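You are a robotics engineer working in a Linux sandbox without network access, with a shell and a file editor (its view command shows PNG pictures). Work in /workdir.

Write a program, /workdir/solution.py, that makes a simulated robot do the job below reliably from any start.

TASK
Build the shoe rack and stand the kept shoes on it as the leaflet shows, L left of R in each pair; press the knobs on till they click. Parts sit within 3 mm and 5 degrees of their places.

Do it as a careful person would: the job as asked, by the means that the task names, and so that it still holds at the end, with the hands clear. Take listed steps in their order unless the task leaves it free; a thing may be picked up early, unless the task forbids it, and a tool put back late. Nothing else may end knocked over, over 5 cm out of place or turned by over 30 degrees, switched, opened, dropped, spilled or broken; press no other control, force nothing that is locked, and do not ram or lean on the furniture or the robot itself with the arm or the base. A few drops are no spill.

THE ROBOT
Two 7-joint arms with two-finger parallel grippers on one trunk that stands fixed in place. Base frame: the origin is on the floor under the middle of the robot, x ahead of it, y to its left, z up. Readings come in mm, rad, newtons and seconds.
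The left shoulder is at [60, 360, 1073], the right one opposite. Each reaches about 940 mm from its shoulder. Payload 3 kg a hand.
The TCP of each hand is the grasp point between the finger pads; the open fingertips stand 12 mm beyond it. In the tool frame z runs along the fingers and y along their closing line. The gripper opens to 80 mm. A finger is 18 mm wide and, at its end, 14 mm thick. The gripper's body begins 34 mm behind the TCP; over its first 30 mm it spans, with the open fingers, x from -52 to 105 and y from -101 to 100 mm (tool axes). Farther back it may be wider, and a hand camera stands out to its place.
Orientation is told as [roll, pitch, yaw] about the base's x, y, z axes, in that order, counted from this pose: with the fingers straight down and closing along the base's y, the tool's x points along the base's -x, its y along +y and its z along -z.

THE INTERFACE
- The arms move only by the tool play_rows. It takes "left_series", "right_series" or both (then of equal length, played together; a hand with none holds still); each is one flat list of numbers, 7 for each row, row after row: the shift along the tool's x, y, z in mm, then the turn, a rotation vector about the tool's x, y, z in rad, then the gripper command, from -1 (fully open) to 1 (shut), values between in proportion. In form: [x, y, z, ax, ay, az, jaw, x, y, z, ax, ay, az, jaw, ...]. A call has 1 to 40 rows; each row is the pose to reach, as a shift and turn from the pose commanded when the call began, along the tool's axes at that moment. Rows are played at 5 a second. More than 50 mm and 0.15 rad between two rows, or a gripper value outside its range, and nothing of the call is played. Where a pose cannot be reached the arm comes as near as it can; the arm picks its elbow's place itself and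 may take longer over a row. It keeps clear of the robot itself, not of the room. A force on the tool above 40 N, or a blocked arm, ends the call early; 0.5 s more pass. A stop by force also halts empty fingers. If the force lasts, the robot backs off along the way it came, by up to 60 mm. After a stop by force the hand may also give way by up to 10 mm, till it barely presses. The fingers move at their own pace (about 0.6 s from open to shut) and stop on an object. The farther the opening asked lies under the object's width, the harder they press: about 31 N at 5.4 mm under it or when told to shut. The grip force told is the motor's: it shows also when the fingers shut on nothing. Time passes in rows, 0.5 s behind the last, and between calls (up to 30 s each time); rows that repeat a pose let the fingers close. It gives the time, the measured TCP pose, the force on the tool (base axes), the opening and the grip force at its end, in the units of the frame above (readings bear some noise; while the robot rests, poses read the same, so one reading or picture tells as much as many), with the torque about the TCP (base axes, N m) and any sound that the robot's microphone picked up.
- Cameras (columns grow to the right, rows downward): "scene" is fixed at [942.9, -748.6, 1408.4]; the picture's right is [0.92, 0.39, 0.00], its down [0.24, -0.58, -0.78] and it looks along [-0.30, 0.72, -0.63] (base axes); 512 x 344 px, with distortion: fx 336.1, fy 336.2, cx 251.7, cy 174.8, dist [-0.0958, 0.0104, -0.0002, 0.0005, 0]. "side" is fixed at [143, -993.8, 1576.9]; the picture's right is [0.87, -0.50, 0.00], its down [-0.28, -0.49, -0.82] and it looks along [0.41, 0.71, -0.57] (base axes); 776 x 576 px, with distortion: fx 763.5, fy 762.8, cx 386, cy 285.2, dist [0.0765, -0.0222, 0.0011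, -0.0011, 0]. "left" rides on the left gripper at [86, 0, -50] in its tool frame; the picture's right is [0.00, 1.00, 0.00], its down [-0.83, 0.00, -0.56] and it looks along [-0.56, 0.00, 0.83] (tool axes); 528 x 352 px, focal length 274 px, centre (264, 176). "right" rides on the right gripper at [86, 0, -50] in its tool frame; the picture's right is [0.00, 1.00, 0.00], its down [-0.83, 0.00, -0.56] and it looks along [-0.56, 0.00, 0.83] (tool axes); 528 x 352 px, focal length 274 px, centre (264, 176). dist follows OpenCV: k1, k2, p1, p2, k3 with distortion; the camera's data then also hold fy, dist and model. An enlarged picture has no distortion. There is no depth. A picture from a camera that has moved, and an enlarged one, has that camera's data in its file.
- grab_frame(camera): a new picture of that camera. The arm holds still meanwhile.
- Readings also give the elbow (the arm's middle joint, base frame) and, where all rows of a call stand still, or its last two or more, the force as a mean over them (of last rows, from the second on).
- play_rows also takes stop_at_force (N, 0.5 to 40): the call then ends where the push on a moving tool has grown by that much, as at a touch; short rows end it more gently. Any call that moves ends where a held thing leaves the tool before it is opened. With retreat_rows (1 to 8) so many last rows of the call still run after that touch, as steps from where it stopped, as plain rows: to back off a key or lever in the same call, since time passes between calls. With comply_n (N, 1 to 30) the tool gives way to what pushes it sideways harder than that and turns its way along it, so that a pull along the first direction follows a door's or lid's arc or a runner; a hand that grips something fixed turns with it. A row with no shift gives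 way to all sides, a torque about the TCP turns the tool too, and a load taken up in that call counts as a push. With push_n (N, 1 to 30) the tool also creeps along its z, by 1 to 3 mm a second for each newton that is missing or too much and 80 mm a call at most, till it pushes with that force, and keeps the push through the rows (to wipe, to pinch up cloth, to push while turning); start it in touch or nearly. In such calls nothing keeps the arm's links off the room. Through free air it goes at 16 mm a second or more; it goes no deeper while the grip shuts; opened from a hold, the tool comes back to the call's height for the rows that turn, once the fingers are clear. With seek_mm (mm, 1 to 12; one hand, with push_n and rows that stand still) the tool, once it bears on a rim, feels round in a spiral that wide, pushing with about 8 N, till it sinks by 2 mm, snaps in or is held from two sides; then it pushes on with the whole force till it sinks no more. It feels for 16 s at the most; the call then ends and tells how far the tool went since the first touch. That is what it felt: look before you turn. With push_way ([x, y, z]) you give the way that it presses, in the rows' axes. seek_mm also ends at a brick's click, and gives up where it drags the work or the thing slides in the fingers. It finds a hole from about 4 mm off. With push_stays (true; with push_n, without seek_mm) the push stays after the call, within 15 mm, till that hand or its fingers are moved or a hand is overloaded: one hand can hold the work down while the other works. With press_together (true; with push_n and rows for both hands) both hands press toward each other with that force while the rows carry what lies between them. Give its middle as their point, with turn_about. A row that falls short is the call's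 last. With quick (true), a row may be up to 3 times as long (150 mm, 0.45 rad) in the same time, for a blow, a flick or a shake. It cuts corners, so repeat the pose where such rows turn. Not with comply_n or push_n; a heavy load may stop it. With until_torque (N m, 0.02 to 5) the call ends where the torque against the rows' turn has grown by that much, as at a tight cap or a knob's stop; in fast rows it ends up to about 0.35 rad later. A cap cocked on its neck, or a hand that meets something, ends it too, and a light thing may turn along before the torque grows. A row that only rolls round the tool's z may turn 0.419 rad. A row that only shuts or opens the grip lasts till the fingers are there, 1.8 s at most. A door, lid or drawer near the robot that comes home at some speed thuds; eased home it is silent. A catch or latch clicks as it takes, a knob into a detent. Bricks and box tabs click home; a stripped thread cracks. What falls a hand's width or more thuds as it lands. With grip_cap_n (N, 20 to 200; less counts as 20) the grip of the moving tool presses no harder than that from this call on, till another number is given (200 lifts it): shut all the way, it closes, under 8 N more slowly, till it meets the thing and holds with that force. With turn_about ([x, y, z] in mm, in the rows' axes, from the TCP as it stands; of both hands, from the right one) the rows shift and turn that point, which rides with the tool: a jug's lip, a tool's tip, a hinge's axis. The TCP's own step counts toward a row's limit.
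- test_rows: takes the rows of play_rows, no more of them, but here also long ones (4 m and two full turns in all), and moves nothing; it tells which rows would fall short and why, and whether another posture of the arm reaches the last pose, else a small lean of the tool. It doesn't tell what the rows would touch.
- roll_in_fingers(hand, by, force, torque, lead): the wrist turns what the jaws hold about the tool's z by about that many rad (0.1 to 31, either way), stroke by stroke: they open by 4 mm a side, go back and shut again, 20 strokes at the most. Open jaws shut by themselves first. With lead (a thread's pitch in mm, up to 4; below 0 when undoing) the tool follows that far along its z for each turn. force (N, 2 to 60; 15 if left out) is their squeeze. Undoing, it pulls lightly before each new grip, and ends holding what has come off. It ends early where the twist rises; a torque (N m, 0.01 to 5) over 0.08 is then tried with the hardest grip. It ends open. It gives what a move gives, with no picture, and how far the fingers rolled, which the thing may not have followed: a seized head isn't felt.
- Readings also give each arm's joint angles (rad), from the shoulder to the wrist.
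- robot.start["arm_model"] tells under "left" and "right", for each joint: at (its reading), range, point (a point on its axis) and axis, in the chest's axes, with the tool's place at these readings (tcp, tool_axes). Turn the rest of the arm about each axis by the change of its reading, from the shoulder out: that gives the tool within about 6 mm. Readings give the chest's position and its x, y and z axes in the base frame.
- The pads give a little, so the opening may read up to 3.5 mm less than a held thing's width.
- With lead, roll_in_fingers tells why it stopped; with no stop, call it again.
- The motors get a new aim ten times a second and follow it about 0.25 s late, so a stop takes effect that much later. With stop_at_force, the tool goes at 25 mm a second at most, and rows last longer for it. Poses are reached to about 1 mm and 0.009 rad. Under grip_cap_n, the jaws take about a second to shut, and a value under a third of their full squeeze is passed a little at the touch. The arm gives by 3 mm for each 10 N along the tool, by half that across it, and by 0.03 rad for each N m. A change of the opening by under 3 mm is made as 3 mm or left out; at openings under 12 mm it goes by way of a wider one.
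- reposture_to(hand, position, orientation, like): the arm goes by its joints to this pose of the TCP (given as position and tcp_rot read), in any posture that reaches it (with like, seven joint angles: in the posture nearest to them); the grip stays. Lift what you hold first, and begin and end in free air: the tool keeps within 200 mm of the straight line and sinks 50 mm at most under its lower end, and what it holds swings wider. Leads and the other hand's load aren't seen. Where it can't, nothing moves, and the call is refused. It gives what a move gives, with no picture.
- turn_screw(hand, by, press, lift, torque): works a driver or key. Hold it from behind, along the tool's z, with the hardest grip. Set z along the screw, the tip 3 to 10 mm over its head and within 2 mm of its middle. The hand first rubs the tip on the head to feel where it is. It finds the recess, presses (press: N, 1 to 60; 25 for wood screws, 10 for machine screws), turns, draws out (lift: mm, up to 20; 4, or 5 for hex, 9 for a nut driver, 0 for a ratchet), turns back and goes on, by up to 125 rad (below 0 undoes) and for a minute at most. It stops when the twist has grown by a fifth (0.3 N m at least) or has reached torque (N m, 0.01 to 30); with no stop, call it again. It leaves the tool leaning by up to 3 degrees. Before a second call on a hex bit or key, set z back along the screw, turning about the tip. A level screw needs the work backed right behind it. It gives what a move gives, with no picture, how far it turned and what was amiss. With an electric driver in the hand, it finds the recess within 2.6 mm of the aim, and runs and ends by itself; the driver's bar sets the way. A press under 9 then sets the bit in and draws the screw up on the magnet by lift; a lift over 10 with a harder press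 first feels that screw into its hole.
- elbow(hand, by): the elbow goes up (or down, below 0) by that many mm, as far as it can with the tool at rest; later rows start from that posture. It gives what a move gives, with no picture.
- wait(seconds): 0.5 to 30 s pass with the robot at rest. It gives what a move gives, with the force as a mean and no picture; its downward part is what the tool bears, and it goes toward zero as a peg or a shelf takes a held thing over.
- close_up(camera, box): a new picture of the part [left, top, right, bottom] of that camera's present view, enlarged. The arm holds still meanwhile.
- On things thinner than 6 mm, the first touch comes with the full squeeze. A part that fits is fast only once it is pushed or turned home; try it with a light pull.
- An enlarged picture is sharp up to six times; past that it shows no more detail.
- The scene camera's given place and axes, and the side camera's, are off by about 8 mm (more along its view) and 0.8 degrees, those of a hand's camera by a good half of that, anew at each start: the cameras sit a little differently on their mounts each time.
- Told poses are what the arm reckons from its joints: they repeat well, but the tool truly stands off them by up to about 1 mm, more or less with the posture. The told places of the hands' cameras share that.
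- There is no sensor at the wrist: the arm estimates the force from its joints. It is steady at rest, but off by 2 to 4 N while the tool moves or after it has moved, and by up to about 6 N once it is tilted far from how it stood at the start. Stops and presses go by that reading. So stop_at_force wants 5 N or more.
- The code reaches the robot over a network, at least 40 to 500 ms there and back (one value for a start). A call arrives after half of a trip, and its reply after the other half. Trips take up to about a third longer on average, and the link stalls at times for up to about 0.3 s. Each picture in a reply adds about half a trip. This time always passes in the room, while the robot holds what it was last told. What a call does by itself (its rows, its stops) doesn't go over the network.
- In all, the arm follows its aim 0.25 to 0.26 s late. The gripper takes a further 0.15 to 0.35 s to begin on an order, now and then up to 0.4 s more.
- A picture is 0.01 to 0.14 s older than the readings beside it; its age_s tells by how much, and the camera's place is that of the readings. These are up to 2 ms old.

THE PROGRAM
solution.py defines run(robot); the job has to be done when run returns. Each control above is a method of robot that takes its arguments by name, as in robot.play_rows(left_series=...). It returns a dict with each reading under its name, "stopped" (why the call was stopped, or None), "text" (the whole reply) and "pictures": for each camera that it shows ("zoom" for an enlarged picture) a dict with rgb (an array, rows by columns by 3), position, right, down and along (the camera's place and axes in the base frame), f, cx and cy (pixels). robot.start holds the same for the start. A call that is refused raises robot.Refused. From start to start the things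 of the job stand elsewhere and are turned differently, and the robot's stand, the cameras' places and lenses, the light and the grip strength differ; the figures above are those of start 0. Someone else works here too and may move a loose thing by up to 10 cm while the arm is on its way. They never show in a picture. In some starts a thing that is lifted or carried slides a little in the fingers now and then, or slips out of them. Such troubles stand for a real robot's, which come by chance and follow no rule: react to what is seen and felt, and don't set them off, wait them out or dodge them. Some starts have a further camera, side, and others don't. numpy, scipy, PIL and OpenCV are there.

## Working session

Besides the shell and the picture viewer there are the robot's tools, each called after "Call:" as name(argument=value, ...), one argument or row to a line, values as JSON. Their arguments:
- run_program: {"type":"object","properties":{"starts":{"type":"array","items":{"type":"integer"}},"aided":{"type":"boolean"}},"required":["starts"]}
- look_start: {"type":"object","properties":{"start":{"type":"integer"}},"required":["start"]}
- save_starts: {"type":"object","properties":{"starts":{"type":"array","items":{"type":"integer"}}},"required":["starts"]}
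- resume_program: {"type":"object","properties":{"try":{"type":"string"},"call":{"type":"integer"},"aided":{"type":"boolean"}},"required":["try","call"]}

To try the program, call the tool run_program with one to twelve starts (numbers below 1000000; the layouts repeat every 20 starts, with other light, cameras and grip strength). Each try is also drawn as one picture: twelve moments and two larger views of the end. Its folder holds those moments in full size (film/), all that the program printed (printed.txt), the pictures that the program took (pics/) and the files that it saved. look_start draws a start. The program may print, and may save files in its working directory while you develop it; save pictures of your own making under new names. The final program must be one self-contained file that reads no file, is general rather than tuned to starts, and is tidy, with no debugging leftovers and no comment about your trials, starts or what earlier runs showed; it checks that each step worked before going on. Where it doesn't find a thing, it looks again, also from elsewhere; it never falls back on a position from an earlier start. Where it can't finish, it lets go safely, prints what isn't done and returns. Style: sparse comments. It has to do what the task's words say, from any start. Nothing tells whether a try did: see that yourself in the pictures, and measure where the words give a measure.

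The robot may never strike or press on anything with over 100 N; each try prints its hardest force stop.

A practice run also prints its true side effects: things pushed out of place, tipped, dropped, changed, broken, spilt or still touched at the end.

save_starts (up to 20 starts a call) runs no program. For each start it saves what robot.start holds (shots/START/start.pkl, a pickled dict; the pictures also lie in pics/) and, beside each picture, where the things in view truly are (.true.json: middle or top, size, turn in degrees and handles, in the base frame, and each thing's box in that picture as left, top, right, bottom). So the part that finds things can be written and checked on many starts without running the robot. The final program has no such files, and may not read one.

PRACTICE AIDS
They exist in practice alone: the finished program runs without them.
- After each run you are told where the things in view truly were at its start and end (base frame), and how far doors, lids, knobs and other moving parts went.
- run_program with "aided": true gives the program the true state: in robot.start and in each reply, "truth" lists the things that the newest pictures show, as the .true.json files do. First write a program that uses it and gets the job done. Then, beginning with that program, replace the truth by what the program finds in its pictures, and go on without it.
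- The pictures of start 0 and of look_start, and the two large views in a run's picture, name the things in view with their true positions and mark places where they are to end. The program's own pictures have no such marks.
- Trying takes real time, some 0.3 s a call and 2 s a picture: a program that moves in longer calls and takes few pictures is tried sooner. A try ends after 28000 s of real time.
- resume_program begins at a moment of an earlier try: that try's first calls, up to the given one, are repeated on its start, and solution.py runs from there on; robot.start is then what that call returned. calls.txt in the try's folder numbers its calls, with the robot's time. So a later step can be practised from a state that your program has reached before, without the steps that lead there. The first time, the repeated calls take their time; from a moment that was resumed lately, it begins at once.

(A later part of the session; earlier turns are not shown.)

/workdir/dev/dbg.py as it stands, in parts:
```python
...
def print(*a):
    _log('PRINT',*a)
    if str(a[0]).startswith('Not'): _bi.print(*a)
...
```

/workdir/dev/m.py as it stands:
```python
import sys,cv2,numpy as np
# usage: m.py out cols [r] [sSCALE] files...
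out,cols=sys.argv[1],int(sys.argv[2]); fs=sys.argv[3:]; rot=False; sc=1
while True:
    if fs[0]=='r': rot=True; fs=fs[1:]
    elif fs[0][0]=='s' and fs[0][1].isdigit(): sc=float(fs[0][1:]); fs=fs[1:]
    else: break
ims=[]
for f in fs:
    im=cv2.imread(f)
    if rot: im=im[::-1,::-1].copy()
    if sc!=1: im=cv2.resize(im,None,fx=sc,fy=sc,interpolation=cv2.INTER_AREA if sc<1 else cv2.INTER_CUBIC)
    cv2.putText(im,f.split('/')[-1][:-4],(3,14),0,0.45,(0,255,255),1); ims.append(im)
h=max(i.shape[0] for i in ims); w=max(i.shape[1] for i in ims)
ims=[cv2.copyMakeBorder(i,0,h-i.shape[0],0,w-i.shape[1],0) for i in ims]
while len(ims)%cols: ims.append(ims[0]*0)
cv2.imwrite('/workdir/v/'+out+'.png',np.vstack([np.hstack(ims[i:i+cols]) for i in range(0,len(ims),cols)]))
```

Call:
run_program(
  starts=[152,153,154,155,156,157,158,159,160,161,162,163],
)

```text
start 152: the program ran to its end; ended at 755 s after 359 calls; force stops 0; side effects: none; picture: runs/042_start152/film.png
truly, at the start (base frame, mm): shoe rack base middle [663.0, 106.0, 757.0], turned -85.0 degrees; slatted rack shelf middle [542.0, 541.0, 751.0], turned -165.0 degrees; rack post middle [494.0, 319.0, 823.0], turned -89.0 degrees; rack post middle [569.0, 319.0, 823.0], turned -89.0 degrees; rack post middle [644.0, 320.0, 823.0], turned -89.0 degrees; rack post middle [719.0, 321.0, 823.0], turned -89.0 degrees; toddler boot middle [695.0, -294.0, 784.0], turned -84.0 degrees; toddler boot middle [526.0, -134.0, 784.0], turned -91.0 degrees; toddler strap shoe middle [530.0, -218.0, 767.0], turned -85.0 degrees; toddler strap shoe middle [688.0, -127.0, 767.0], turned -90.0 degrees; toddler trainer middle [533.0, -301.0, 774.0], turned -92.0 degrees; toddler trainer middle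 [691.0, -210.0, 774.0], turned -86.0 degrees; rack knob middle [494.0, 145.0, 756.0], turned 82.0 degrees; rack knob middle [486.0, 92.0, 756.0], turned 82.0 degrees; rack knob middle [478.0, 38.0, 756.0], turned 82.0 degrees; rack knob middle [470.0, -15.0, 756.0], turned 82.0 degrees
truly, at the end (base frame, mm): shoe rack base middle [663.0, 106.0, 757.0], turned -85.0 degrees; slatted rack shelf middle [663.0, 105.0, 890.0], turned -175.0 degrees; rack post middle [744.0, -34.0, 835.0], turned -175.0 degrees; rack post middle [718.0, 259.0, 835.0], turned -175.0 degrees; rack post middle [609.0, -47.0, 835.0], turned -175.0 degrees; rack post middle [582.0, 246.0, 835.0], turned -85.0 degrees; toddler boot middle [660.0, 136.0, 801.0], turned -85.0 degrees; toddler boot middle [667.0, 74.0, 801.0], turned -85.0 degrees; toddler strap shoe middle [655.0, 203.0, 911.0], turned -84.0 degrees; toddler strap shoe middle [661.0, 141.0, 911.0], turned -83.0 degrees; toddler trainer middle [667.0, 71.0, 918.0], turned -84.0 degrees; toddler trainer middle [672.0, 7.0, 918.0], turned -85.0 degrees; rack knob middle [718.0, 259.0, 914.0], turned 5.0 degrees; rack knob middle [582.0, 246.0, 914.0], turned 51.0 degrees; rack knob middle [609.0, -47.0, 914.0], turned 82.0 degrees; rack knob middle [744.0, -34.0, 914.0], turned 56.0 degrees

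start 153: the program ran to its end; ended at 916 s after 428 calls; force stops 0; side effects: none; picture: runs/042_start153/film.png
truly, at the start (base frame, mm): shoe rack base middle [703.0, 109.0, 757.0], turned -94.0 degrees; slatted rack shelf middle [699.0, 513.0, 751.0], turned -86.0 degrees; rack post middle [559.0, 325.0, 823.0], turned -92.0 degrees; rack post middle [634.0, 323.0, 823.0], turned -92.0 degrees; rack post middle [709.0, 320.0, 823.0], turned -92.0 degrees; rack post middle [784.0, 318.0, 823.0], turned -92.0 degrees; toddler boot middle [727.0, -303.0, 784.0], turned -85.0 degrees; toddler boot middle [563.0, -139.0, 784.0], turned -92.0 degrees; toddler strap shoe middle [564.0, -223.0, 767.0], turned -86.0 degrees; toddler strap shoe middle [725.0, -136.0, 767.0], turned -91.0 degrees; toddler trainer middle [565.0, -306.0, 774.0], turned -93.0 degrees; toddler trainer middle [726.0, -219.0, 774.0], turned -87.0 degrees; rack knob middle [523.0, 181.0, 756.0], turned 87.0 degrees; rack knob middle [520.0, 127.0, 756.0], turned 87.0 degrees; rack knob middle [518.0, 73.0, 756.0], turned 87.0 degrees; rack knob middle [515.0, 19.0, 756.0], turned 87.0 degrees
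truly, at the end (base frame, mm): shoe rack base middle [703.0, 109.0, 757.0], turned -94.0 degrees; slatted rack shelf middle [703.0, 109.0, 890.0], turned 176.0 degrees; rack post middle [760.0, -43.0, 835.0], turned -94.0 degrees; rack post middle [783.0, 250.0, 835.0], turned 176.0 degrees; rack post middle [625.0, -32.0, 835.0], turned 175.0 degrees; rack post middle [647.0, 261.0, 835.0], turned -94.0 degrees; toddler boot middle [705.0, 140.0, 801.0], turned -94.0 degrees; toddler boot middle [701.0, 77.0, 801.0], turned -94.0 degrees; toddler strap shoe middle [712.0, 208.0, 911.0], turned -94.0 degrees; toddler strap shoe middle [706.0, 146.0, 911.0], turned -94.0 degrees; toddler trainer middle [702.0, 73.0, 918.0], turned -94.0 degrees; toddler trainer middle [696.0, 11.0, 918.0], turned -95.0 degrees; rack knob middle [783.0, 250.0, 914.0], turned 80.0 degrees; rack knob middle [647.0, 261.0, 914.0], turned 83.0 degrees; rack knob middle [625.0, -32.0, 914.0], turned 52.0 degrees; rack knob middle [760.0, -43.0, 914.0], turned 111.0 degrees
Trouble: the shelf is not where it was

start 154: the program ran to its end; ended at 943 s after 380 calls; force stops 0; side effects: none; picture: runs/042_start154/film.png
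truly, at the start (base frame, mm): shoe rack base middle [604.0, 9.0, 757.0], turned -92.0 degrees; slatted rack shelf middle [554.0, 446.0, 751.0], turned 3.0 degrees; rack post middle [464.0, 237.0, 823.0], turned -93.0 degrees; rack post middle [539.0, 234.0, 823.0], turned -93.0 degrees; rack post middle [614.0, 230.0, 823.0], turned -93.0 degrees; rack post middle [689.0, 227.0, 823.0], turned -93.0 degrees; toddler boot middle [636.0, -401.0, 784.0], turned -84.0 degrees; toddler boot middle [468.0, -240.0, 784.0], turned -91.0 degrees; toddler strap shoe middle [471.0, -324.0, 767.0], turned -85.0 degrees; toddler strap shoe middle [630.0, -234.0, 767.0], turned -90.0 degrees; toddler trainer middle [474.0, -407.0, 774.0], turned -92.0 degrees; toddler trainer middle [633.0, -317.0, 774.0], turned -86.0 degrees; rack knob middle [444.0, 60.0, 756.0], turned 82.0 degrees; rack knob middle [436.0, 7.0, 756.0], turned 82.0 degrees; rack knob middle [429.0, -47.0, 756.0], turned 82.0 degrees; rack knob middle [422.0, -100.0, 756.0], turned 82.0 degrees
truly, at the end (base frame, mm): shoe rack base middle [604.0, 9.0, 757.0], turned -92.0 degrees; slatted rack shelf middle [604.0, 9.0, 890.0], turned -2.0 degrees; rack post middle [666.0, -140.0, 835.0], turned 178.0 degrees; rack post middle [678.0, 154.0, 835.0], turned 178.0 degrees; rack post middle [530.0, -135.0, 835.0], turned 178.0 degrees; rack post middle [542.0, 159.0, 835.0], turned -92.0 degrees; toddler boot middle [604.0, 40.0, 801.0], turned -92.0 degrees; toddler boot middle [602.0, -23.0, 801.0], turned -93.0 degrees; toddler strap shoe middle [607.0, 108.0, 911.0], turned -92.0 degrees; toddler strap shoe middle [605.0, 44.0, 911.0], turned -92.0 degrees; toddler trainer middle [604.0, -26.0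, 918.0], turned -92.0 degrees; toddler trainer middle [599.0, -89.0, 918.0], turned -93.0 degrees; rack knob middle [678.0, 154.0, 914.0], turned 19.0 degrees; rack knob middle [542.0, 159.0, 914.0], turned 144.0 degrees; rack knob middle [530.0, -135.0, 914.0], turned 102.0 degrees; rack knob middle [666.0, -140.0, 914.0], turned 111.0 degrees

start 155: the program ran to its end; ended at 823 s after 402 calls; force stops 0; side effects: none; picture: runs/042_start155/film.png
truly, at the start (base frame, mm): shoe rack base middle [696.0, 69.0, 757.0], turned -91.0 degrees; slatted rack shelf middle [700.0, 445.0, 751.0], turned 98.0 degrees; rack post middle [563.0, 274.0, 823.0], turned -89.0 degrees; rack post middle [638.0, 276.0, 823.0], turned -89.0 degrees; rack post middle [713.0, 277.0, 823.0], turned -89.0 degrees; rack post middle [788.0, 279.0, 823.0], turned -89.0 degrees; toddler boot middle [723.0, -354.0, 784.0], turned -88.0 degrees; toddler boot middle [566.0, -182.0, 784.0], turned -95.0 degrees; toddler strap shoe middle [563.0, -266.0, 767.0], turned -89.0 degrees; toddler strap shoe middle [728.0, -187.0, 767.0], turned -94.0 degrees; toddler trainer middle [561.0, -349.0, 774.0], turned -96.0 degrees; toddler trainer middle [725.0, -270.0, 774.0], turned -90.0 degrees; rack knob middle [528.0, 137.0, 756.0], turned 96.0 degrees; rack knob middle [534.0, 84.0, 756.0], turned 96.0 degrees; rack knob middle [540.0, 30.0, 756.0], turned 96.0 degrees; rack knob middle [546.0, -24.0, 756.0], turned 96.0 degrees
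truly, at the end (base frame, mm): shoe rack base middle [696.0, 69.0, 757.0], turned -91.0 degrees; slatted rack shelf middle [696.0, 69.0, 890.0], turned -1.0 degrees; rack post middle [762.0, -79.0, 835.0], turned -91.0 degrees; rack post middle [765.0, 215.0, 835.0], turned 179.0 degrees; rack post middle [626.0, -77.0, 835.0], turned 179.0 degrees; rack post middle [629.0, 217.0, 835.0], turned -91.0 degrees; toddler boot middle [695.0, 99.0, 801.0], turned -91.0 degrees; toddler boot middle [695.0, 37.0, 801.0], turned -91.0 degrees; toddler strap shoe middle [697.0, 168.0, 911.0], turned -91.0 degrees; toddler strap shoe middle [696.0, 106.0, 911.0], turned -90.0 degrees; toddler trainer middle [696.0, 33.0, 918.0], turned -90.0 degrees; toddler trainer middle [695.0, -30.0, 918.0], turned -91.0 degrees; rack knob middle [765.0, 215.0, 914.0], turned 68.0 degrees; rack knob middle [629.0, 217.0, 914.0], turned 63.0 degrees; rack knob middle [626.0, -77.0, 914.0], turned 22.0 degrees; rack knob middle [762.0, -79.0, 914.0], turned 171.0 degrees

start 156: the program ran to its end; ended at 758 s after 356 calls; force stops 0; side effects: none; picture: runs/042_start156/film.png
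truly, at the start (base frame, mm): shoe rack base middle [551.0, 149.0, 757.0], turned -88.0 degrees; slatted rack shelf middle [476.0, 546.0, 751.0], turned 101.0 degrees; rack post middle [380.0, 368.0, 823.0], turned -90.0 degrees; rack post middle [455.0, 369.0, 823.0], turned -90.0 degrees; rack post middle [530.0, 369.0, 823.0], turned -90.0 degrees; rack post middle [605.0, 369.0, 823.0], turned -90.0 degrees; toddler boot middle [579.0, -250.0, 784.0], turned -84.0 degrees; toddler boot middle [411.0, -90.0, 784.0], turned -91.0 degrees; toddler strap shoe middle [414.0, -174.0, 767.0], turned -85.0 degrees; toddler strap shoe middle [572.0, -83.0, 767.0], turned -90.0 degrees; toddler trainer middle [417.0, -257.0, 774.0], turned -92.0 degrees; toddler trainer middle [576.0, -166.0, 774.0], turned -86.0 degrees; rack knob middle [368.0, 226.0, 756.0], turned 92.0 degrees; rack knob middle [370.0, 172.0, 756.0], turned 92.0 degrees; rack knob middle [372.0, 118.0, 756.0], turned 92.0 degrees; rack knob middle [374.0, 64.0, 756.0], turned 92.0 degrees
truly, at the end (base frame, mm): shoe rack base middle [551.0, 149.0, 757.0], turned -88.0 degrees; slatted rack shelf middle [551.0, 149.0, 890.0], turned 2.0 degrees; rack post middle [615.0, 298.0, 835.0], turned -178.0 degrees; rack post middle [488.0, 0.0, 835.0], turned -177.0 degrees; rack post middle [479.0, 294.0, 835.0], turned -87.0 degrees; toddler boot middle [550.0, 179.0, 801.0], turned -88.0 degrees; toddler boot middle [552.0, 116.0, 801.0], turned -88.0 degrees; toddler strap shoe middle [548.0, 247.0, 911.0], turned -88.0 degrees; toddler strap shoe middle [551.0, 183.0, 911.0], turned -88.0 degrees; toddler trainer middle [553.0, 113.0, 918.0], turned -88.0 degrees; toddler trainer middle [555.0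, 50.0, 918.0], turned -88.0 degrees; rack knob middle [615.0, 298.0, 914.0], turned 67.0 degrees; rack knob middle [479.0, 294.0, 914.0], turned 63.0 degrees; rack knob middle [488.0, 0.0, 914.0], turned 32.0 degrees; rack knob middle [624.0, 4.0, 914.0], turned 128.0 degrees; black power plug middle [465.0, -493.0, 758.0], turned 0.0 degrees

start 157: the program ran to its end; ended at 911 s after 414 calls; force stops 0; side effects: none; picture: runs/042_start157/film.png
truly, at the start (base frame, mm): shoe rack base middle [558.0, -1.0, 757.0], turned -86.0 degrees; slatted rack shelf middle [517.0, 445.0, 751.0], turned -47.0 degrees; rack post middle [409.0, 216.0, 823.0], turned -86.0 degrees; rack post middle [484.0, 221.0, 823.0], turned -86.0 degrees; rack post middle [559.0, 226.0, 823.0], turned -86.0 degrees; rack post middle [634.0, 231.0, 823.0], turned -86.0 degrees; toddler boot middle [565.0, -401.0, 784.0], turned -86.0 degrees; toddler boot middle [404.0, -234.0, 784.0], turned -93.0 degrees; toddler strap shoe middle [403.0, -317.0, 767.0], turned -87.0 degrees; toddler strap shoe middle [566.0, -234.0, 767.0], turned -92.0 degrees; toddler trainer middle [403.0, -401.0, 774.0], turned -94.0 degrees; toddler trainer middle [565.0, -317.0, 774.0], turned -88.0 degrees; rack knob middle [378.0, 90.0, 756.0], turned 96.0 degrees; rack knob middle [384.0, 36.0, 756.0], turned 96.0 degrees; rack knob middle [390.0, -17.0, 756.0], turned 96.0 degrees; rack knob middle [396.0, -71.0, 756.0], turned 96.0 degrees
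truly, at the end (base frame, mm): shoe rack base middle [558.0, -1.0, 757.0], turned -86.0 degrees; slatted rack shelf middle [558.0, -1.0, 890.0], turned -176.0 degrees; rack post middle [635.0, -143.0, 835.0], turned -87.0 degrees; rack post middle [617.0, 150.0, 835.0], turned -176.0 degrees; rack post middle [499.0, -152.0, 835.0], turned -176.0 degrees; rack post middle [481.0, 141.0, 835.0], turned -86.0 degrees; toddler boot middle [556.0, 31.0, 801.0], turned -87.0 degrees; toddler boot middle [558.0, -32.0, 801.0], turned -86.0 degrees; toddler strap shoe middle [551.0, 97.0, 911.0], turned -86.0 degrees; toddler strap shoe middle [555.0, 35.0, 911.0], turned -86.0 degrees; toddler trainer middle [561.0, -36.0, 918.0], turned -87.0 degrees; toddler trainer middle [563.0, -99.0, 918.0], turned -87.0 degrees; rack knob middle [617.0, 150.0, 914.0], turned 73.0 degrees; rack knob middle [481.0, 141.0, 914.0], turned 15.0 degrees; rack knob middle [499.0, -152.0, 914.0], turned 48.0 degrees; rack knob middle [635.0, -143.0, 914.0], turned 130.0 degrees
Trouble: the knob is not where it was

start 158: the program ran to its end; ended at 905 s after 396 calls; force stops 0; side effects: none; picture: runs/042_start158/film.png
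truly, at the start (base frame, mm): shoe rack base middle [556.0, 103.0, 757.0], turned -89.0 degrees; slatted rack shelf middle [575.0, 485.0, 751.0], turned -86.0 degrees; rack post middle [415.0, 328.0, 823.0], turned -90.0 degrees; rack post middle [490.0, 328.0, 823.0], turned -90.0 degrees; rack post middle [565.0, 328.0, 823.0], turned -90.0 degrees; rack post middle [640.0, 328.0, 823.0], turned -90.0 degrees; toddler boot middle [577.0, -294.0, 784.0], turned -87.0 degrees; toddler boot middle [417.0, -125.0, 784.0], turned -94.0 degrees; toddler strap shoe middle [416.0, -209.0, 767.0], turned -88.0 degrees; toddler strap shoe middle [579.0, -127.0, 767.0], turned -93.0 degrees; toddler trainer middle [415.0, -292.0, 774.0], turned -95.0 degrees; toddler trainer middle [578.0, -210.0, 774.0], turned -89.0 degrees; rack knob middle [408.0, 194.0, 756.0], turned 86.0 degrees; rack knob middle [405.0, 140.0, 756.0], turned 86.0 degrees; rack knob middle [401.0, 86.0, 756.0], turned 86.0 degrees; rack knob middle [398.0, 33.0, 756.0], turned 86.0 degrees
truly, at the end (base frame, mm): shoe rack base middle [556.0, 102.0, 757.0], turned -89.0 degrees; slatted rack shelf middle [556.0, 102.0, 890.0], turned -179.0 degrees; rack post middle [626.0, -44.0, 835.0], turned -179.0 degrees; rack post middle [622.0, 250.0, 835.0], turned -179.0 degrees; rack post middle [490.0, -46.0, 835.0], turned -179.0 degrees; rack post middle [486.0, 248.0, 835.0], turned -89.0 degrees; toddler boot middle [554.0, 133.0, 801.0], turned -89.0 degrees; toddler boot middle [554.0, 71.0, 801.0], turned -89.0 degrees; toddler strap shoe middle [555.0, 201.0, 911.0], turned -89.0 degrees; toddler strap shoe middle [555.0, 138.0, 911.0], turned -89.0 degrees; toddler trainer middle [556.0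, 68.0, 918.0], turned -89.0 degrees; toddler trainer middle [557.0, 4.0, 918.0], turned -90.0 degrees; rack knob middle [622.0, 250.0, 914.0], turned 90.0 degrees; rack knob middle [486.0, 248.0, 914.0], turned 20.0 degrees; rack knob middle [490.0, -46.0, 914.0], turned -16.0 degrees; rack knob middle [626.0, -43.0, 914.0], turned 31.0 degrees

start 159: the program ran to its end; ended at 874 s after 421 calls; force stops 0; side effects: none; picture: runs/042_start159/film.png
truly, at the start (base frame, mm): shoe rack base middle [744.0, -44.0, 757.0], turned -87.0 degrees; slatted rack shelf middle [756.0, 379.0, 751.0], turned -81.0 degrees; rack post middle [577.0, 166.0, 823.0], turned -86.0 degrees; rack post middle [651.0, 172.0, 823.0], turned -86.0 degrees; rack post middle [726.0, 177.0, 823.0], turned -86.0 degrees; rack post middle [801.0, 183.0, 823.0], turned -86.0 degrees; toddler boot middle [782.0, -448.0, 784.0], turned -86.0 degrees; toddler boot middle [620.0, -281.0, 784.0], turned -93.0 degrees; toddler strap shoe middle [620.0, -365.0, 767.0], turned -87.0 degrees; toddler strap shoe middle [784.0, -263.0, 767.0], turned -96.0 degrees; toddler trainer middle [620.0, -448.0, 774.0], turned -94.0 degrees; toddler trainer middle [782.0, -364.0, 774.0], turned -88.0 degrees; rack knob middle [581.0, 23.0, 756.0], turned 83.0 degrees; rack knob middle [574.0, -31.0, 756.0], turned 83.0 degrees; rack knob middle [568.0, -84.0, 756.0], turned 83.0 degrees; rack knob middle [562.0, -138.0, 756.0], turned 83.0 degrees
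truly, at the end (base frame, mm): shoe rack base middle [744.0, -44.0, 757.0], turned -87.0 degrees; slatted rack shelf middle [744.0, -44.0, 890.0], turned -177.0 degrees; rack post middle [820.0, -187.0, 835.0], turned -177.0 degrees; rack post middle [804.0, 106.0, 835.0], turned -86.0 degrees; rack post middle [684.0, -195.0, 835.0], turned -176.0 degrees; rack post middle [668.0, 99.0, 835.0], turned -86.0 degrees; toddler boot middle [741.0, -14.0, 801.0], turned -86.0 degrees; toddler boot middle [744.0, -77.0, 801.0], turned -87.0 degrees; toddler strap shoe middle [739.0, 54.0, 911.0], turned -87.0 degrees; toddler strap shoe middle [742.0, -8.0, 911.0], turned -87.0 degrees; toddler trainer middle [745.0, -79.0, 918.0], turned -87.0 degrees; toddler trainer middle [750.0, -142.0, 918.0], turned -87.0 degrees; rack knob middle [804.0, 106.0, 914.0], turned 60.0 degrees; rack knob middle [668.0, 99.0, 914.0], turned 145.0 degrees; rack knob middle [684.0, -195.0, 914.0], turned 116.0 degrees; rack knob middle [820.0, -187.0, 914.0], turned 55.0 degrees
Trouble: stopped in row 6 (right hand): the held thing left the tool; the commanded pose is now the measured one

start 160: the program ran to its end; ended at 1001 s after 445 calls; force stops 0; side effects: none; picture: runs/042_start160/film.png
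truly, at the start (base frame, mm): shoe rack base middle [789.0, 9.0, 757.0], turned -92.0 degrees; slatted rack shelf middle [745.0, 428.0, 751.0], turned 59.0 degrees; rack post middle [618.0, 214.0, 823.0], turned -87.0 degrees; rack post middle [692.0, 217.0, 823.0], turned -87.0 degrees; rack post middle [767.0, 221.0, 823.0], turned -87.0 degrees; rack post middle [842.0, 225.0, 823.0], turned -87.0 degrees; toddler boot middle [791.0, -397.0, 784.0], turned -87.0 degrees; toddler boot middle [633.0, -227.0, 784.0], turned -94.0 degrees; toddler strap shoe middle [623.0, -303.0, 767.0], turned 91.0 degrees; toddler strap shoe middle [795.0, -230.0, 767.0], turned -93.0 degrees; toddler trainer middle [629.0, -394.0, 774.0], turned -95.0 degrees; toddler trainer middle [793.0, -313.0, 774.0], turned -89.0 degrees; rack knob middle [601.0, 47.0, 756.0], turned 93.0 degrees; rack knob middle [605.0, -7.0, 756.0], turned 93.0 degrees; rack knob middle [608.0, -60.0, 756.0], turned 93.0 degrees; rack knob middle [611.0, -114.0, 756.0], turned 93.0 degrees
truly, at the end (base frame, mm): shoe rack base middle [789.0, 9.0, 757.0], turned -92.0 degrees; slatted rack shelf middle [789.0, 9.0, 890.0], turned -2.0 degrees; rack post middle [853.0, -140.0, 835.0], turned 178.0 degrees; rack post middle [862.0, 154.0, 835.0], turned -91.0 degrees; rack post middle [717.0, -136.0, 835.0], turned -91.0 degrees; rack post middle [726.0, 158.0, 835.0], turned -93.0 degrees; toddler boot middle [790.0, 41.0, 801.0], turned -91.0 degrees; toddler boot middle [787.0, -23.0, 801.0], turned -92.0 degrees; toddler strap shoe middle [793.0, 108.0, 911.0], turned -91.0 degrees; toddler strap shoe middle [789.0, 45.0, 911.0], turned -91.0 degrees; toddler trainer middle [788.0, -27.0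, 918.0], turned -91.0 degrees; toddler trainer middle [785.0, -90.0, 918.0], turned -92.0 degrees; rack knob middle [862.0, 154.0, 914.0], turned 114.0 degrees; rack knob middle [726.0, 158.0, 914.0], turned 86.0 degrees; rack knob middle [717.0, -136.0, 914.0], turned 132.0 degrees; rack knob middle [853.0, -140.0, 914.0], turned 61.0 degrees
Trouble: the fingers met something over the strap shoe L

start 161: the program ran to its end; ended at 848 s after 421 calls; force stops 0; side effects: none; picture: runs/042_start161/film.png
truly, at the start (base frame, mm): shoe rack base middle [656.0, 51.0, 757.0], turned -90.0 degrees; slatted rack shelf middle [629.0, 494.0, 751.0], turned 124.0 degrees; rack post middle [487.0, 262.0, 823.0], turned -89.0 degrees; rack post middle [562.0, 263.0, 823.0], turned -89.0 degrees; rack post middle [637.0, 265.0, 823.0], turned -89.0 degrees; rack post middle [712.0, 267.0, 823.0], turned -89.0 degrees; toddler boot middle [685.0, -346.0, 784.0], turned -86.0 degrees; toddler boot middle [523.0, -179.0, 784.0], turned -93.0 degrees; toddler strap shoe middle [523.0, -263.0, 767.0], turned -87.0 degrees; toddler strap shoe middle [685.0, -179.0, 767.0], turned -92.0 degrees; toddler trainer middle [523.0, -346.0, 774.0], turned -94.0 degrees; toddler trainer middle [685.0, -262.0, 774.0], turned -88.0 degrees; rack knob middle [499.0, 97.0, 756.0], turned 81.0 degrees; rack knob middle [491.0, 44.0, 756.0], turned 81.0 degrees; rack knob middle [483.0, -10.0, 756.0], turned 81.0 degrees; rack knob middle [475.0, -63.0, 756.0], turned 81.0 degrees
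truly, at the end (base frame, mm): shoe rack base middle [656.0, 51.0, 757.0], turned -90.0 degrees; slatted rack shelf middle [656.0, 52.0, 890.0], turned 0.0 degrees; rack post middle [725.0, -95.0, 835.0], turned -90.0 degrees; rack post middle [724.0, 199.0, 835.0], turned -180.0 degrees; rack post middle [589.0, -96.0, 835.0], turned -180.0 degrees; rack post middle [587.0, 198.0, 835.0], turned -89.0 degrees; toddler boot middle [655.0, 82.0, 801.0], turned -89.0 degrees; toddler boot middle [655.0, 20.0, 801.0], turned -89.0 degrees; toddler strap shoe middle [655.0, 150.0, 911.0], turned -89.0 degrees; toddler strap shoe middle [656.0, 87.0, 911.0], turned -90.0 degrees; toddler trainer middle [657.0, 15.0, 918.0], turned -89.0 degrees; toddler trainer middle [658.0, -46.0, 918.0], turned -87.0 degrees; rack knob middle [724.0, 199.0, 914.0], turned 22.0 degrees; rack knob middle [587.0, 198.0, 914.0], turned 58.0 degrees; rack knob middle [589.0, -96.0, 914.0], turned 24.0 degrees; rack knob middle [726.0, -95.0, 914.0], turned 112.0 degrees
Trouble: the post did not go into its socket
Trouble: the post did not go into its socket

start 162: the program ran to its end; ended at 974 s after 422 calls; force stops 0; side effects: none; picture: runs/042_start162/film.png
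truly, at the start (base frame, mm): shoe rack base middle [744.0, 13.0, 757.0], turned -90.0 degrees; slatted rack shelf middle [724.0, 378.0, 751.0], turned -92.0 degrees; rack post middle [604.0, 226.0, 823.0], turned -89.0 degrees; rack post middle [679.0, 227.0, 823.0], turned -89.0 degrees; rack post middle [754.0, 229.0, 823.0], turned -89.0 degrees; rack post middle [829.0, 230.0, 823.0], turned -89.0 degrees; toddler boot middle [791.0, -404.0, 784.0], turned -88.0 degrees; toddler boot middle [636.0, -231.0, 784.0], turned -95.0 degrees; toddler strap shoe middle [633.0, -315.0, 767.0], turned -89.0 degrees; toddler strap shoe middle [791.0, -227.0, 767.0], turned 103.0 degrees; toddler trainer middle [629.0, -398.0, 774.0], turned -96.0 degrees; toddler trainer middle [794.0, -321.0, 774.0], turned -90.0 degrees; rack knob middle [592.0, 85.0, 756.0], turned 91.0 degrees; rack knob middle [593.0, 31.0, 756.0], turned 91.0 degrees; rack knob middle [594.0, -23.0, 756.0], turned 91.0 degrees; rack knob middle [595.0, -77.0, 756.0], turned 91.0 degrees
truly, at the end (base frame, mm): shoe rack base middle [744.0, 13.0, 757.0], turned -90.0 degrees; slatted rack shelf middle [744.0, 13.0, 890.0], turned 180.0 degrees; rack post middle [812.0, -134.0, 835.0], turned -180.0 degrees; rack post middle [813.0, 159.0, 835.0], turned -90.0 degrees; rack post middle [676.0, -134.0, 835.0], turned 180.0 degrees; rack post middle [677.0, 160.0, 835.0], turned -90.0 degrees; toddler boot middle [743.0, 44.0, 801.0], turned -90.0 degrees; toddler boot middle [744.0, -19.0, 801.0], turned -90.0 degrees; toddler strap shoe middle [744.0, 111.0, 911.0], turned -90.0 degrees; toddler strap shoe middle [744.0, 50.0, 911.0], turned -90.0 degrees; toddler trainer middle [745.0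, -23.0, 918.0], turned -90.0 degrees; toddler trainer middle [745.0, -85.0, 918.0], turned -91.0 degrees; rack knob middle [813.0, 159.0, 914.0], turned 85.0 degrees; rack knob middle [677.0, 160.0, 914.0], turned 19.0 degrees; rack knob middle [676.0, -134.0, 914.0], turned 62.0 degrees; rack knob middle [812.0, -134.0, 914.0], turned 125.0 degrees
Trouble: no grip took the strap shoe R straight to its place

start 163: the program ran to its end; ended at 874 s after 387 calls; force stops 0; side effects: none; picture: runs/042_start163/film.png
truly, at the start (base frame, mm): shoe rack base middle [653.0, -47.0, 757.0], turned -92.0 degrees; slatted rack shelf middle [693.0, 367.0, 751.0], turned -95.0 degrees; rack post middle [498.0, 185.0, 823.0], turned -93.0 degrees; rack post middle [573.0, 182.0, 823.0], turned -93.0 degrees; rack post middle [648.0, 178.0, 823.0], turned -93.0 degrees; rack post middle [723.0, 175.0, 823.0], turned -93.0 degrees; toddler boot middle [691.0, -458.0, 784.0], turned -88.0 degrees; toddler boot middle [535.0, -285.0, 784.0], turned -95.0 degrees; toddler strap shoe middle [532.0, -369.0, 767.0], turned -89.0 degrees; toddler strap shoe middle [697.0, -291.0, 767.0], turned -94.0 degrees; toddler trainer middle [529.0, -452.0, 774.0], turned -96.0 degrees; toddler trainer middle [694.0, -374.0, 774.0], turned -90.0 degrees; rack knob middle [468.0, 7.0, 756.0], turned 98.0 degrees; rack knob middle [476.0, -46.0, 756.0], turned 98.0 degrees; rack knob middle [483.0, -100.0, 756.0], turned 98.0 degrees; rack knob middle [490.0, -153.0, 756.0], turned 98.0 degrees
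truly, at the end (base frame, mm): shoe rack base middle [653.0, -47.0, 757.0], turned -92.0 degrees; slatted rack shelf middle [652.0, -47.0, 890.0], turned 178.0 degrees; rack post middle [714.0, -197.0, 835.0], turned -93.0 degrees; rack post middle [727.0, 96.0, 835.0], turned 178.0 degrees; rack post middle [579.0, -191.0, 835.0], turned 177.0 degrees; rack post middle [591.0, 103.0, 835.0], turned -93.0 degrees; toddler boot middle [654.0, -17.0, 801.0], turned -92.0 degrees; toddler boot middle [652.0, -79.0, 801.0], turned -93.0 degrees; toddler strap shoe middle [656.0, 51.0, 911.0], turned -92.0 degrees; toddler strap shoe middle [655.0, -12.0, 911.0], turned -92.0 degrees; toddler trainer middle [651.0, -83.0, 918.0], turned -92.0 degrees; toddler trainer middle [650.0, -146.0, 918.0], turned -93.0 degrees; rack knob middle [727.0, 96.0, 914.0], turned 98.0 degrees; rack knob middle [591.0, 103.0, 914.0], turned 151.0 degrees; rack knob middle [579.0, -191.0, 914.0], turned 124.0 degrees; rack knob middle [714.0, -197.0, 914.0], turned 123.0 degrees
```

```bash
cd /workdir; cp solution.py dev/good_042.py; python dev/acc.py 042 | cut -c1-200; cat dev/acc.py | head -40; ls runs/042_start160 runs/042_start160/pics | head -20; grep -n "heard\|thud" runs/042_start*/calls.txt | head
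```

```text
import sys,glob,pickle,numpy as np
np.set_printoptions(precision=1,suppress=True,linewidth=200)
G={'toddler boot':[31.5,-31.5],'toddler strap shoe':[98.5,35.5],'toddler trainer':[-35.5,-98.5]}
A={}
for r in sorted(sum([glob.glob(f'/workdir/runs/{n}_start*') for n in sys.argv[1:]],[])):
    fs=sorted(glob.glob(r+'/v*.pk'))
    if not fs: continue
    E={}
    for f in fs:
        T=pickle.load(open(f,'rb'))['truth'] or []
        b=[t for t in T if t['name']=='shoe rack base']
        if not b: continue
        b=b[0]; a=np.radians((b['yaw']+90+90)%180-90); R=np.array([[np.cos(a),np.sin(a)],[-np.sin(a),np.cos(a)]])
        for t in T:
            if t['name'] in G and t['foot_top_z'][0]>750:
                p=R@(np.array(t['centre'][:2])-b['centre'][:2])
                for y in G[t['name']]:
                    if np.hypot(p[0],p[1]-y)<8: E[t['name'][8:]+str(y)]=[p[0],p[1]-y,(t['yaw']-b['yaw']+90)%180-90]
    print(r[-11:],' '.join(f'{v[0]:4.1f},{v[1]:4.1f},{v[2]:2.0f}|' for k,v in sorted(E.items())))
    for k,v in E.items(): A.setdefault(k,[]).append(v)
for k,v in sorted(A.items()): print(k,np.mean(v,0).round(2).tolist(),np.std(v,0).round(2).tolist(),np.hypot(*np.array(v)[:,:2].T).max().round(1))
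runs/042_start160:
calls.txt
film
film.png
pics
printed.txt
solution.py

runs/042_start160/pics:
000_left.json
000_left.png
000_right.json
000_right.png
000_scene.json
000_scene.png
000_side.json
000_side.png
002_left.json
002_left.png
003_zoom.json
```

View /workdir/runs/042_start160/film.png

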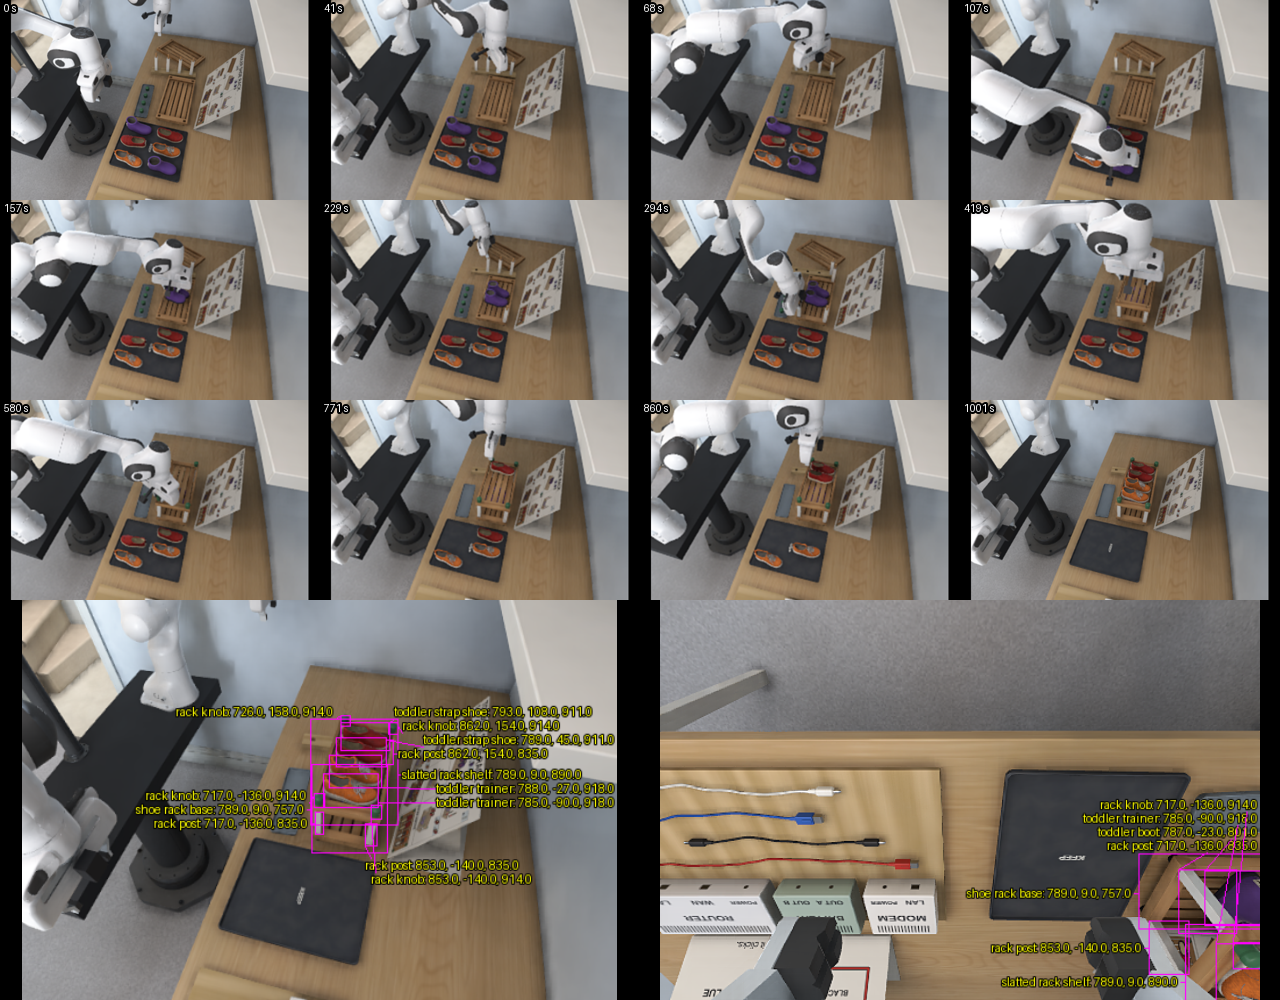

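```bash
cd /workdir && cat > dev/meas.py <<'E'
import sys,numpy as np
Y=[31.5,-31.5,98.5,35.5,-35.5,-98.5]
for line in sys.stdin:
    if not line.strip(): continue
    n,*v=line.split(); v=np.array(v,float).reshape(-1,3); b=v[0]; a=np.radians(b[2]+90)
    R=np.array([[np.cos(a),np.sin(a)],[-np.sin(a),np.cos(a)]])
    e=[R@(p[:2]-b[:2])-[0,y] for p,y in zip(v[1:],Y)]
    print(n,' '.join(f'{x:4.1f},{y:4.1f}|' for x,y in e),'max',round(max(np.hypot(*x) for x in e),1),'mm',abs(v[1:,2]-b[2]).max(),'deg')
E
python dev/meas.py <<'E'
152 663 106 -85 660 136 -85 667 74 -85 655 203 -84 661 141 -83 667 71 -84 672 7 -85
153 703 109 -94 705 140 -94 701 77 -94 712 208 -94 706 146 -94 702 73 -94 696 11 -95
154 604 9 -92 604 40 -92 602 -23 -93 607 108 -92 605 44 -92 604 -26 -92 599 -89 -93
155 696 69 -91 695 99 -91 695 37 -91 697 168 -91 696 106 -90 696 33 -90 695 -30 -91
156 551 149 -88 550 179 -88 552 116 -88 548 247 -88 551 183 -88 553 113 -88 555 50 -88
157 558 -1 -86 556 31 -87 558 -32 -86 551 97 -86 555 35 -86 561 -36 -87 563 -99 -87
158 556 102 -89 554 133 -89 554 71 -89 555 201 -89 555 138 -89 556 68 -89 557 4 -90
159 744 -44 -87 741 -14 -86 744 -77 -87 739 54 -87 742 -8 -87 745 -79 -87 750 -142 -87
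160 789 9 -92 790 41 -91 787 -23 -92 793 108 -91 789 45 -91 788 -27 -91 785 -90 -92
161 656 51 -90 655 82 -89 655 20 -89 655 150 -89 656 87 -90 657 15 -89 658 -46 -87
162 744 13 -90 743 44 -90 744 -19 -90 744 111 -90 744 50 -90 745 -23 -90 745 -85 -91
163 653 -47 -92 654 -17 -92 652 -79 -93 656 51 -92 655 -12 -92 651 -83 -92 650 -146 -93
E
fs=""; for s in 152 153 154 155 156 157 158 159 160 161 162 163; do f=$(ls runs/042_start$s/pics/*zoom.png | tail -2 | head -1); cp $f v/e$s.png; fs="$fs v/e$s.png"; done; python dev/m.py a 3 $fs
```

```text
152 -0.4,-1.4|  1.2,-0.7|  0.5,-1.2|  1.1,-0.5|  0.9, 0.3|  0.3,-0.9| max 1.4 mm 2.0 deg
153 -0.2,-0.4|  0.2,-0.6|  2.1, 0.9|  0.4, 1.6|  1.5,-0.5| -0.1, 0.3| max 2.3 mm 1.0 deg
154 -1.1,-0.5| -0.9,-0.6| -0.5, 0.5| -0.2,-0.5|  1.2, 0.5| -1.6, 0.4| max 1.6 mm 1.0 deg
155 -1.5,-1.5| -0.4,-0.5| -0.7, 0.5| -0.6, 1.5|  0.6,-0.5|  0.7,-0.5| max 2.2 mm 1.0 deg
156  0.0,-1.5| -0.2,-1.5|  0.4,-0.5|  1.2,-1.5|  0.7,-0.5|  0.5,-0.6| max 1.9 mm 0.0 deg
157  0.2, 0.6| -2.2, 0.6| -0.1,-0.3| -0.5, 0.6|  0.6, 0.4| -1.8, 0.4| max 2.2 mm 1.0 deg
158 -1.5,-0.5| -2.5, 0.5|  0.7, 0.5| -0.4, 0.5| -0.6, 1.5| -0.7, 0.5| max 2.6 mm 1.0 deg
159 -1.4,-1.4| -1.7,-1.5|  0.1,-0.4| -0.1, 0.6| -0.8, 0.5|  0.9, 0.3| max 2.3 mm 1.0 deg
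160 -0.1, 0.5| -0.9,-0.6|  0.5, 0.6| -1.3, 0.5|  0.3,-0.5| -0.5,-0.6| max 1.3 mm 1.0 deg
161 -1.0,-0.5| -1.0, 0.5| -1.0, 0.5|  0.0, 0.5|  1.0,-0.5|  2.0, 1.5| max 2.5 mm 3.0 deg
162 -1.0,-0.5|  0.0,-0.5|  0.0,-0.5|  0.0, 1.5|  1.0,-0.5|  1.0, 0.5| max 1.5 mm 1.0 deg
163 -0.0,-1.5|  0.1,-0.5| -0.4,-0.5|  0.8,-0.5| -0.7,-0.5|  0.5,-0.5| max 1.5 mm 1.0 deg
```

View /workdir/v/a.png

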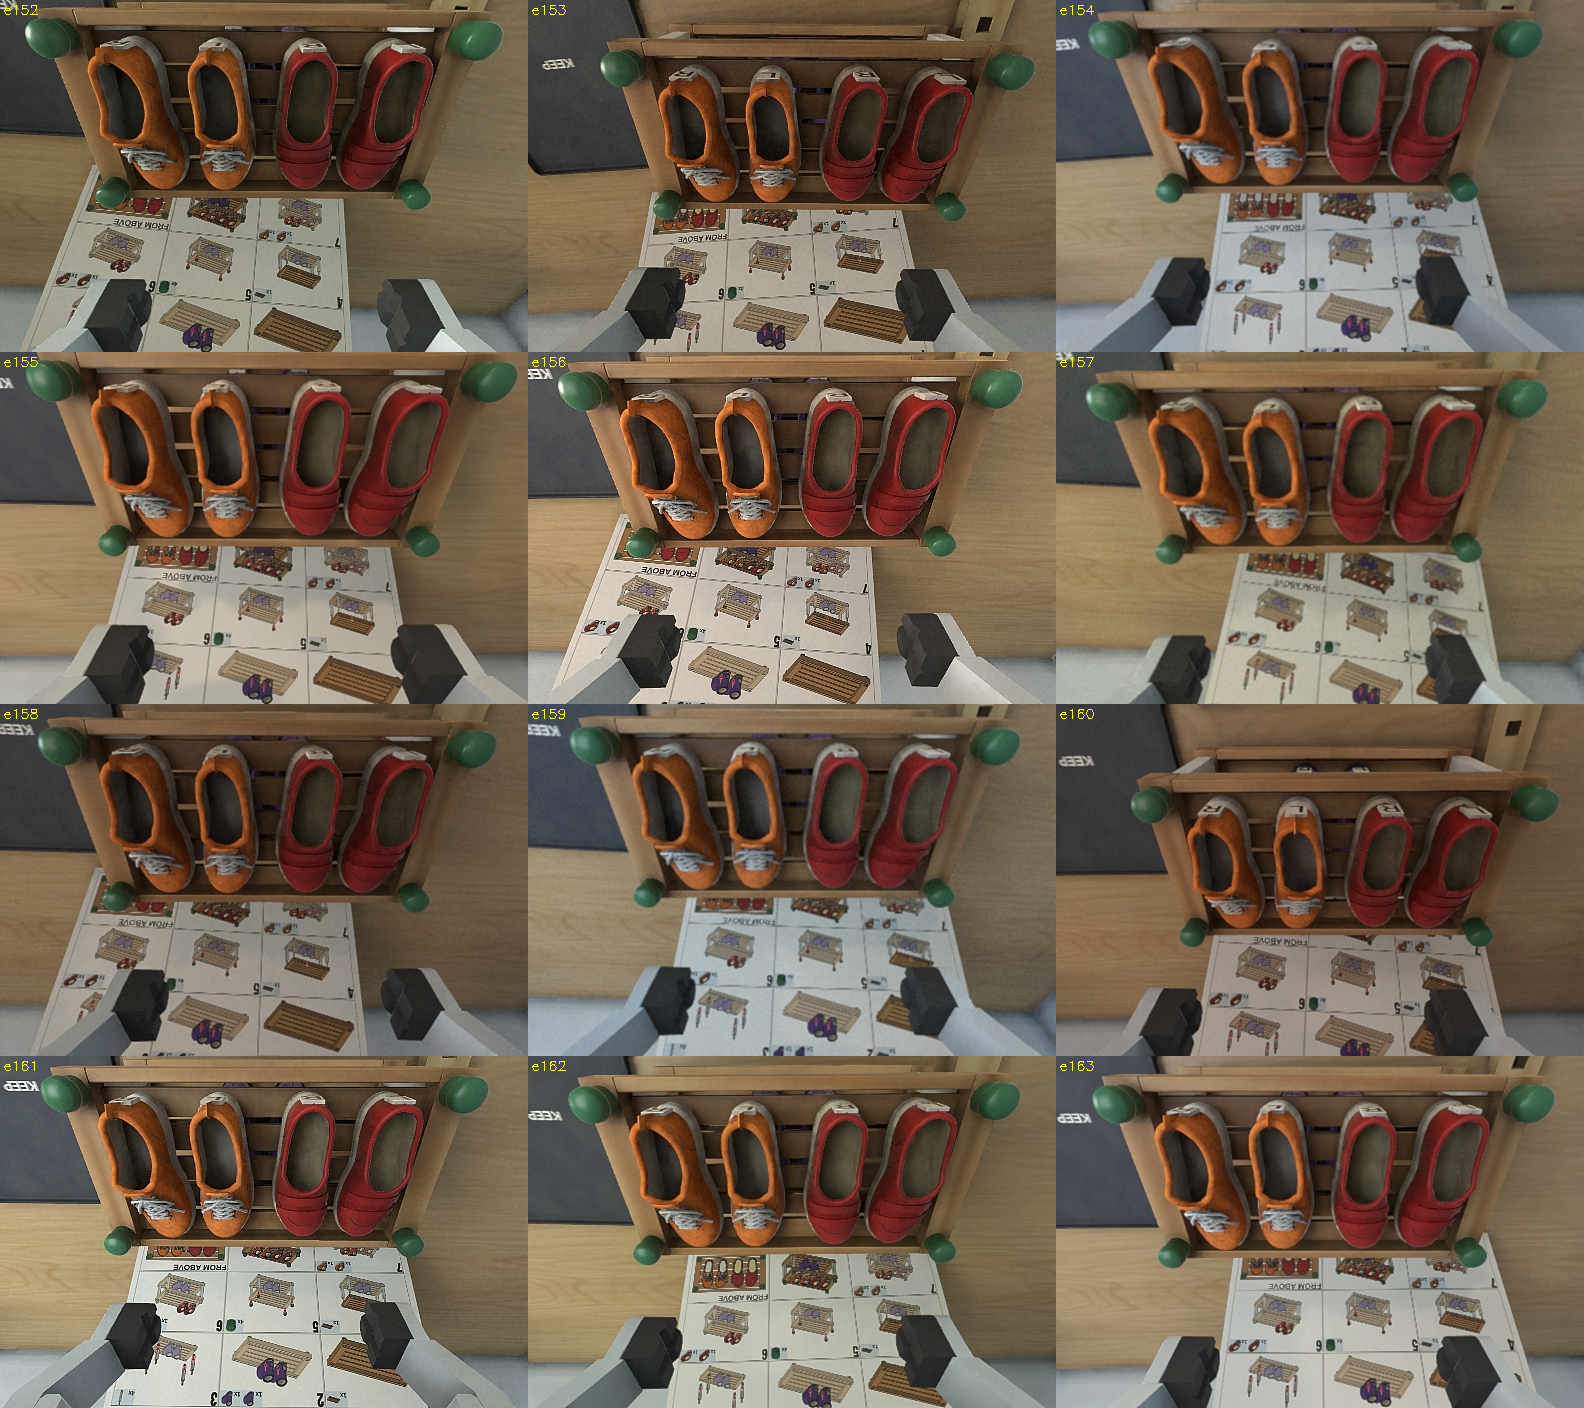

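```bash
cd /workdir && cat dev/dbg.py | head -90; ls runs | cut -c1-3 | sort | uniq -c | tail -14 | tr '\n' ' '
```

```text
# DEBUG
import pickle as _pk, sys as _sys, builtins as _bi
np.set_printoptions(precision=1,suppress=True,linewidth=170)
_N=[0]; _TR=[None]; _SPY=[None]; _JOB=[None]; _LOG=open('log.txt','w'); _J=open('joints.txt','w')
def _log(*a): _bi.print(f'{_SPY[0].n:4d}',*a,file=_LOG,flush=True)
def print(*a):
    _log('PRINT',*a)
    if str(a[0]).startswith('Not'): _bi.print(*a)
def _who(d=2):
    f=_sys._getframe(d); o=[]
    while f and len(o)<2:
        n=f.f_code.co_name
        if not n.startswith(('<','_')) and n not in('look','measure','advance','fetch','persist','run','play','call'): o.append(n)
        f=f.f_back
    return '-'.join(o[::-1])
def _sc(d): return [(str(t) if not isinstance(t,Hand) else 'hand',p) for t,p in d.items()]
_vi=View.__init__
def _vinit(self,picture,told,mount,width):
    _vi(self,picture,told,mount,width); _N[0]+=1; self.n=_N[0]; tag=_who()
    d={k:v for k,v in picture.items() if k!='rgb'}; d.update(told=told,mount=mount,width=width,truth=_TR[0]); self.truth=_TR[0]
    _pk.dump(d,open(f'v{_N[0]:03d}_{tag}.pk','wb')); cv2.imwrite(f'v{_N[0]:03d}_{tag}.png',np.asarray(picture['rgb'])[:,:,::-1])
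View.__init__=_vinit
_fit=fit; _FITS=[]
def _cmp(thing,pose,views):
    c=put(pose,thing.bounds.mean(0)*[0,0,1]); T=[t for v in views[-1:] for t in v.truth or [] if t['name'].endswith(thing.kind)]
    if not T: return ''
    t=min(T,key=lambda t:norm(c-t['centre'])); per={'post':90,'knob':1e-3,'base':180,'shelf':180}.get(thing.kind,360)
    a=(heading(pose)-t['yaw']-(0 if thing.kind=='shelf' else 90)+per/2)%per-per/2
    dz=pose[2,3]-t['foot_top_z'][0] if isinstance(thing,Shoe) else c[2]-t['centre'][2]-(6 if thing.kind=='base' else 0)
    return f"err {(c-t['centre'])[:2]} z {dz:.1f} yaw {a:.1f} tilt {lean(pose):.1f}/{t['tilt']}"
def fit(prior,parts,views,spread,*a,**k):
    p,s=_fit(prior,parts,views,spread,*a,**k); t=next(iter(parts)); d=inv(prior)@p
    _FITS.append(dict(who=_who(),prior=prior,parts=_sc(parts),views=[(v.n,_sc(v.scene)) for v in views],spread=spread,a=a,k=k,pose=p,share=s))
    _log(f'fit{len(_FITS)-1}',_who(),t,[v.n for v in views],f's{s:.2f}',at(d),np.degrees(rotvec(d)),_cmp(t,p@parts[t],views))
    return p,s
class _Spy:
    def __init__(s,r): s._r=r; s.start=r.start; s.Refused=r.Refused; s.n=0; _TR[0]=r.start.get('truth'); _SPY[0]=s
    def __getattr__(s,k):
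        def call(**kw):
            r=getattr(s._r,k)(**kw); s.n+=1
            if r.get('pictures'): _TR[0]=r.get('truth')
            if k=='play_rows':
                n='left' if 'left_series' in kw else 'right'; w=_who()
                if r['stopped'] or r.get('heard') or len(kw)>1 or (w.endswith('jaws') and kw[n+'_series'][-1]>.9):
                    _log(w,n,r[n+'_position'],np.degrees(r[n+'_tcp_rot']).round(),'F',r[n+'_wrist_force'],'w',r[n+'_gripper_width'],r[n+'_finger_force'],(r['stopped'] or '')[:90],r.get('heard') or '',f"t{r['time_s']:.0f}",'el',np.int32(r[n+'_elbow']))
            if k in('play_rows','reposture_to'):
                n=kw.get('hand') or n; _bi.print(s.n,k[:5],n,np.int32(r[n+'_position']),np.int32(np.degrees(r[n+'_tcp_rot'])),np.int32(r[n+'_elbow']),np.int32(np.degrees(r[n+'_joint angles'])),'|'.join(l for l in r['text'].split('\n') if not l.startswith(('left_','right_','time_s','chest')))[:400],file=_J,flush=True)
            return r
        return call
_run=run
def run(robot):
    try: _run(_Spy(robot))
    finally: _pk.dump(_FITS,open('fits.pkk','wb'))
      4 030       1 031       1 032       1 033       6 034      12 035      12 036      12 037       8 038       6 039       8 040      12 041      12 042       1 fk 
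```

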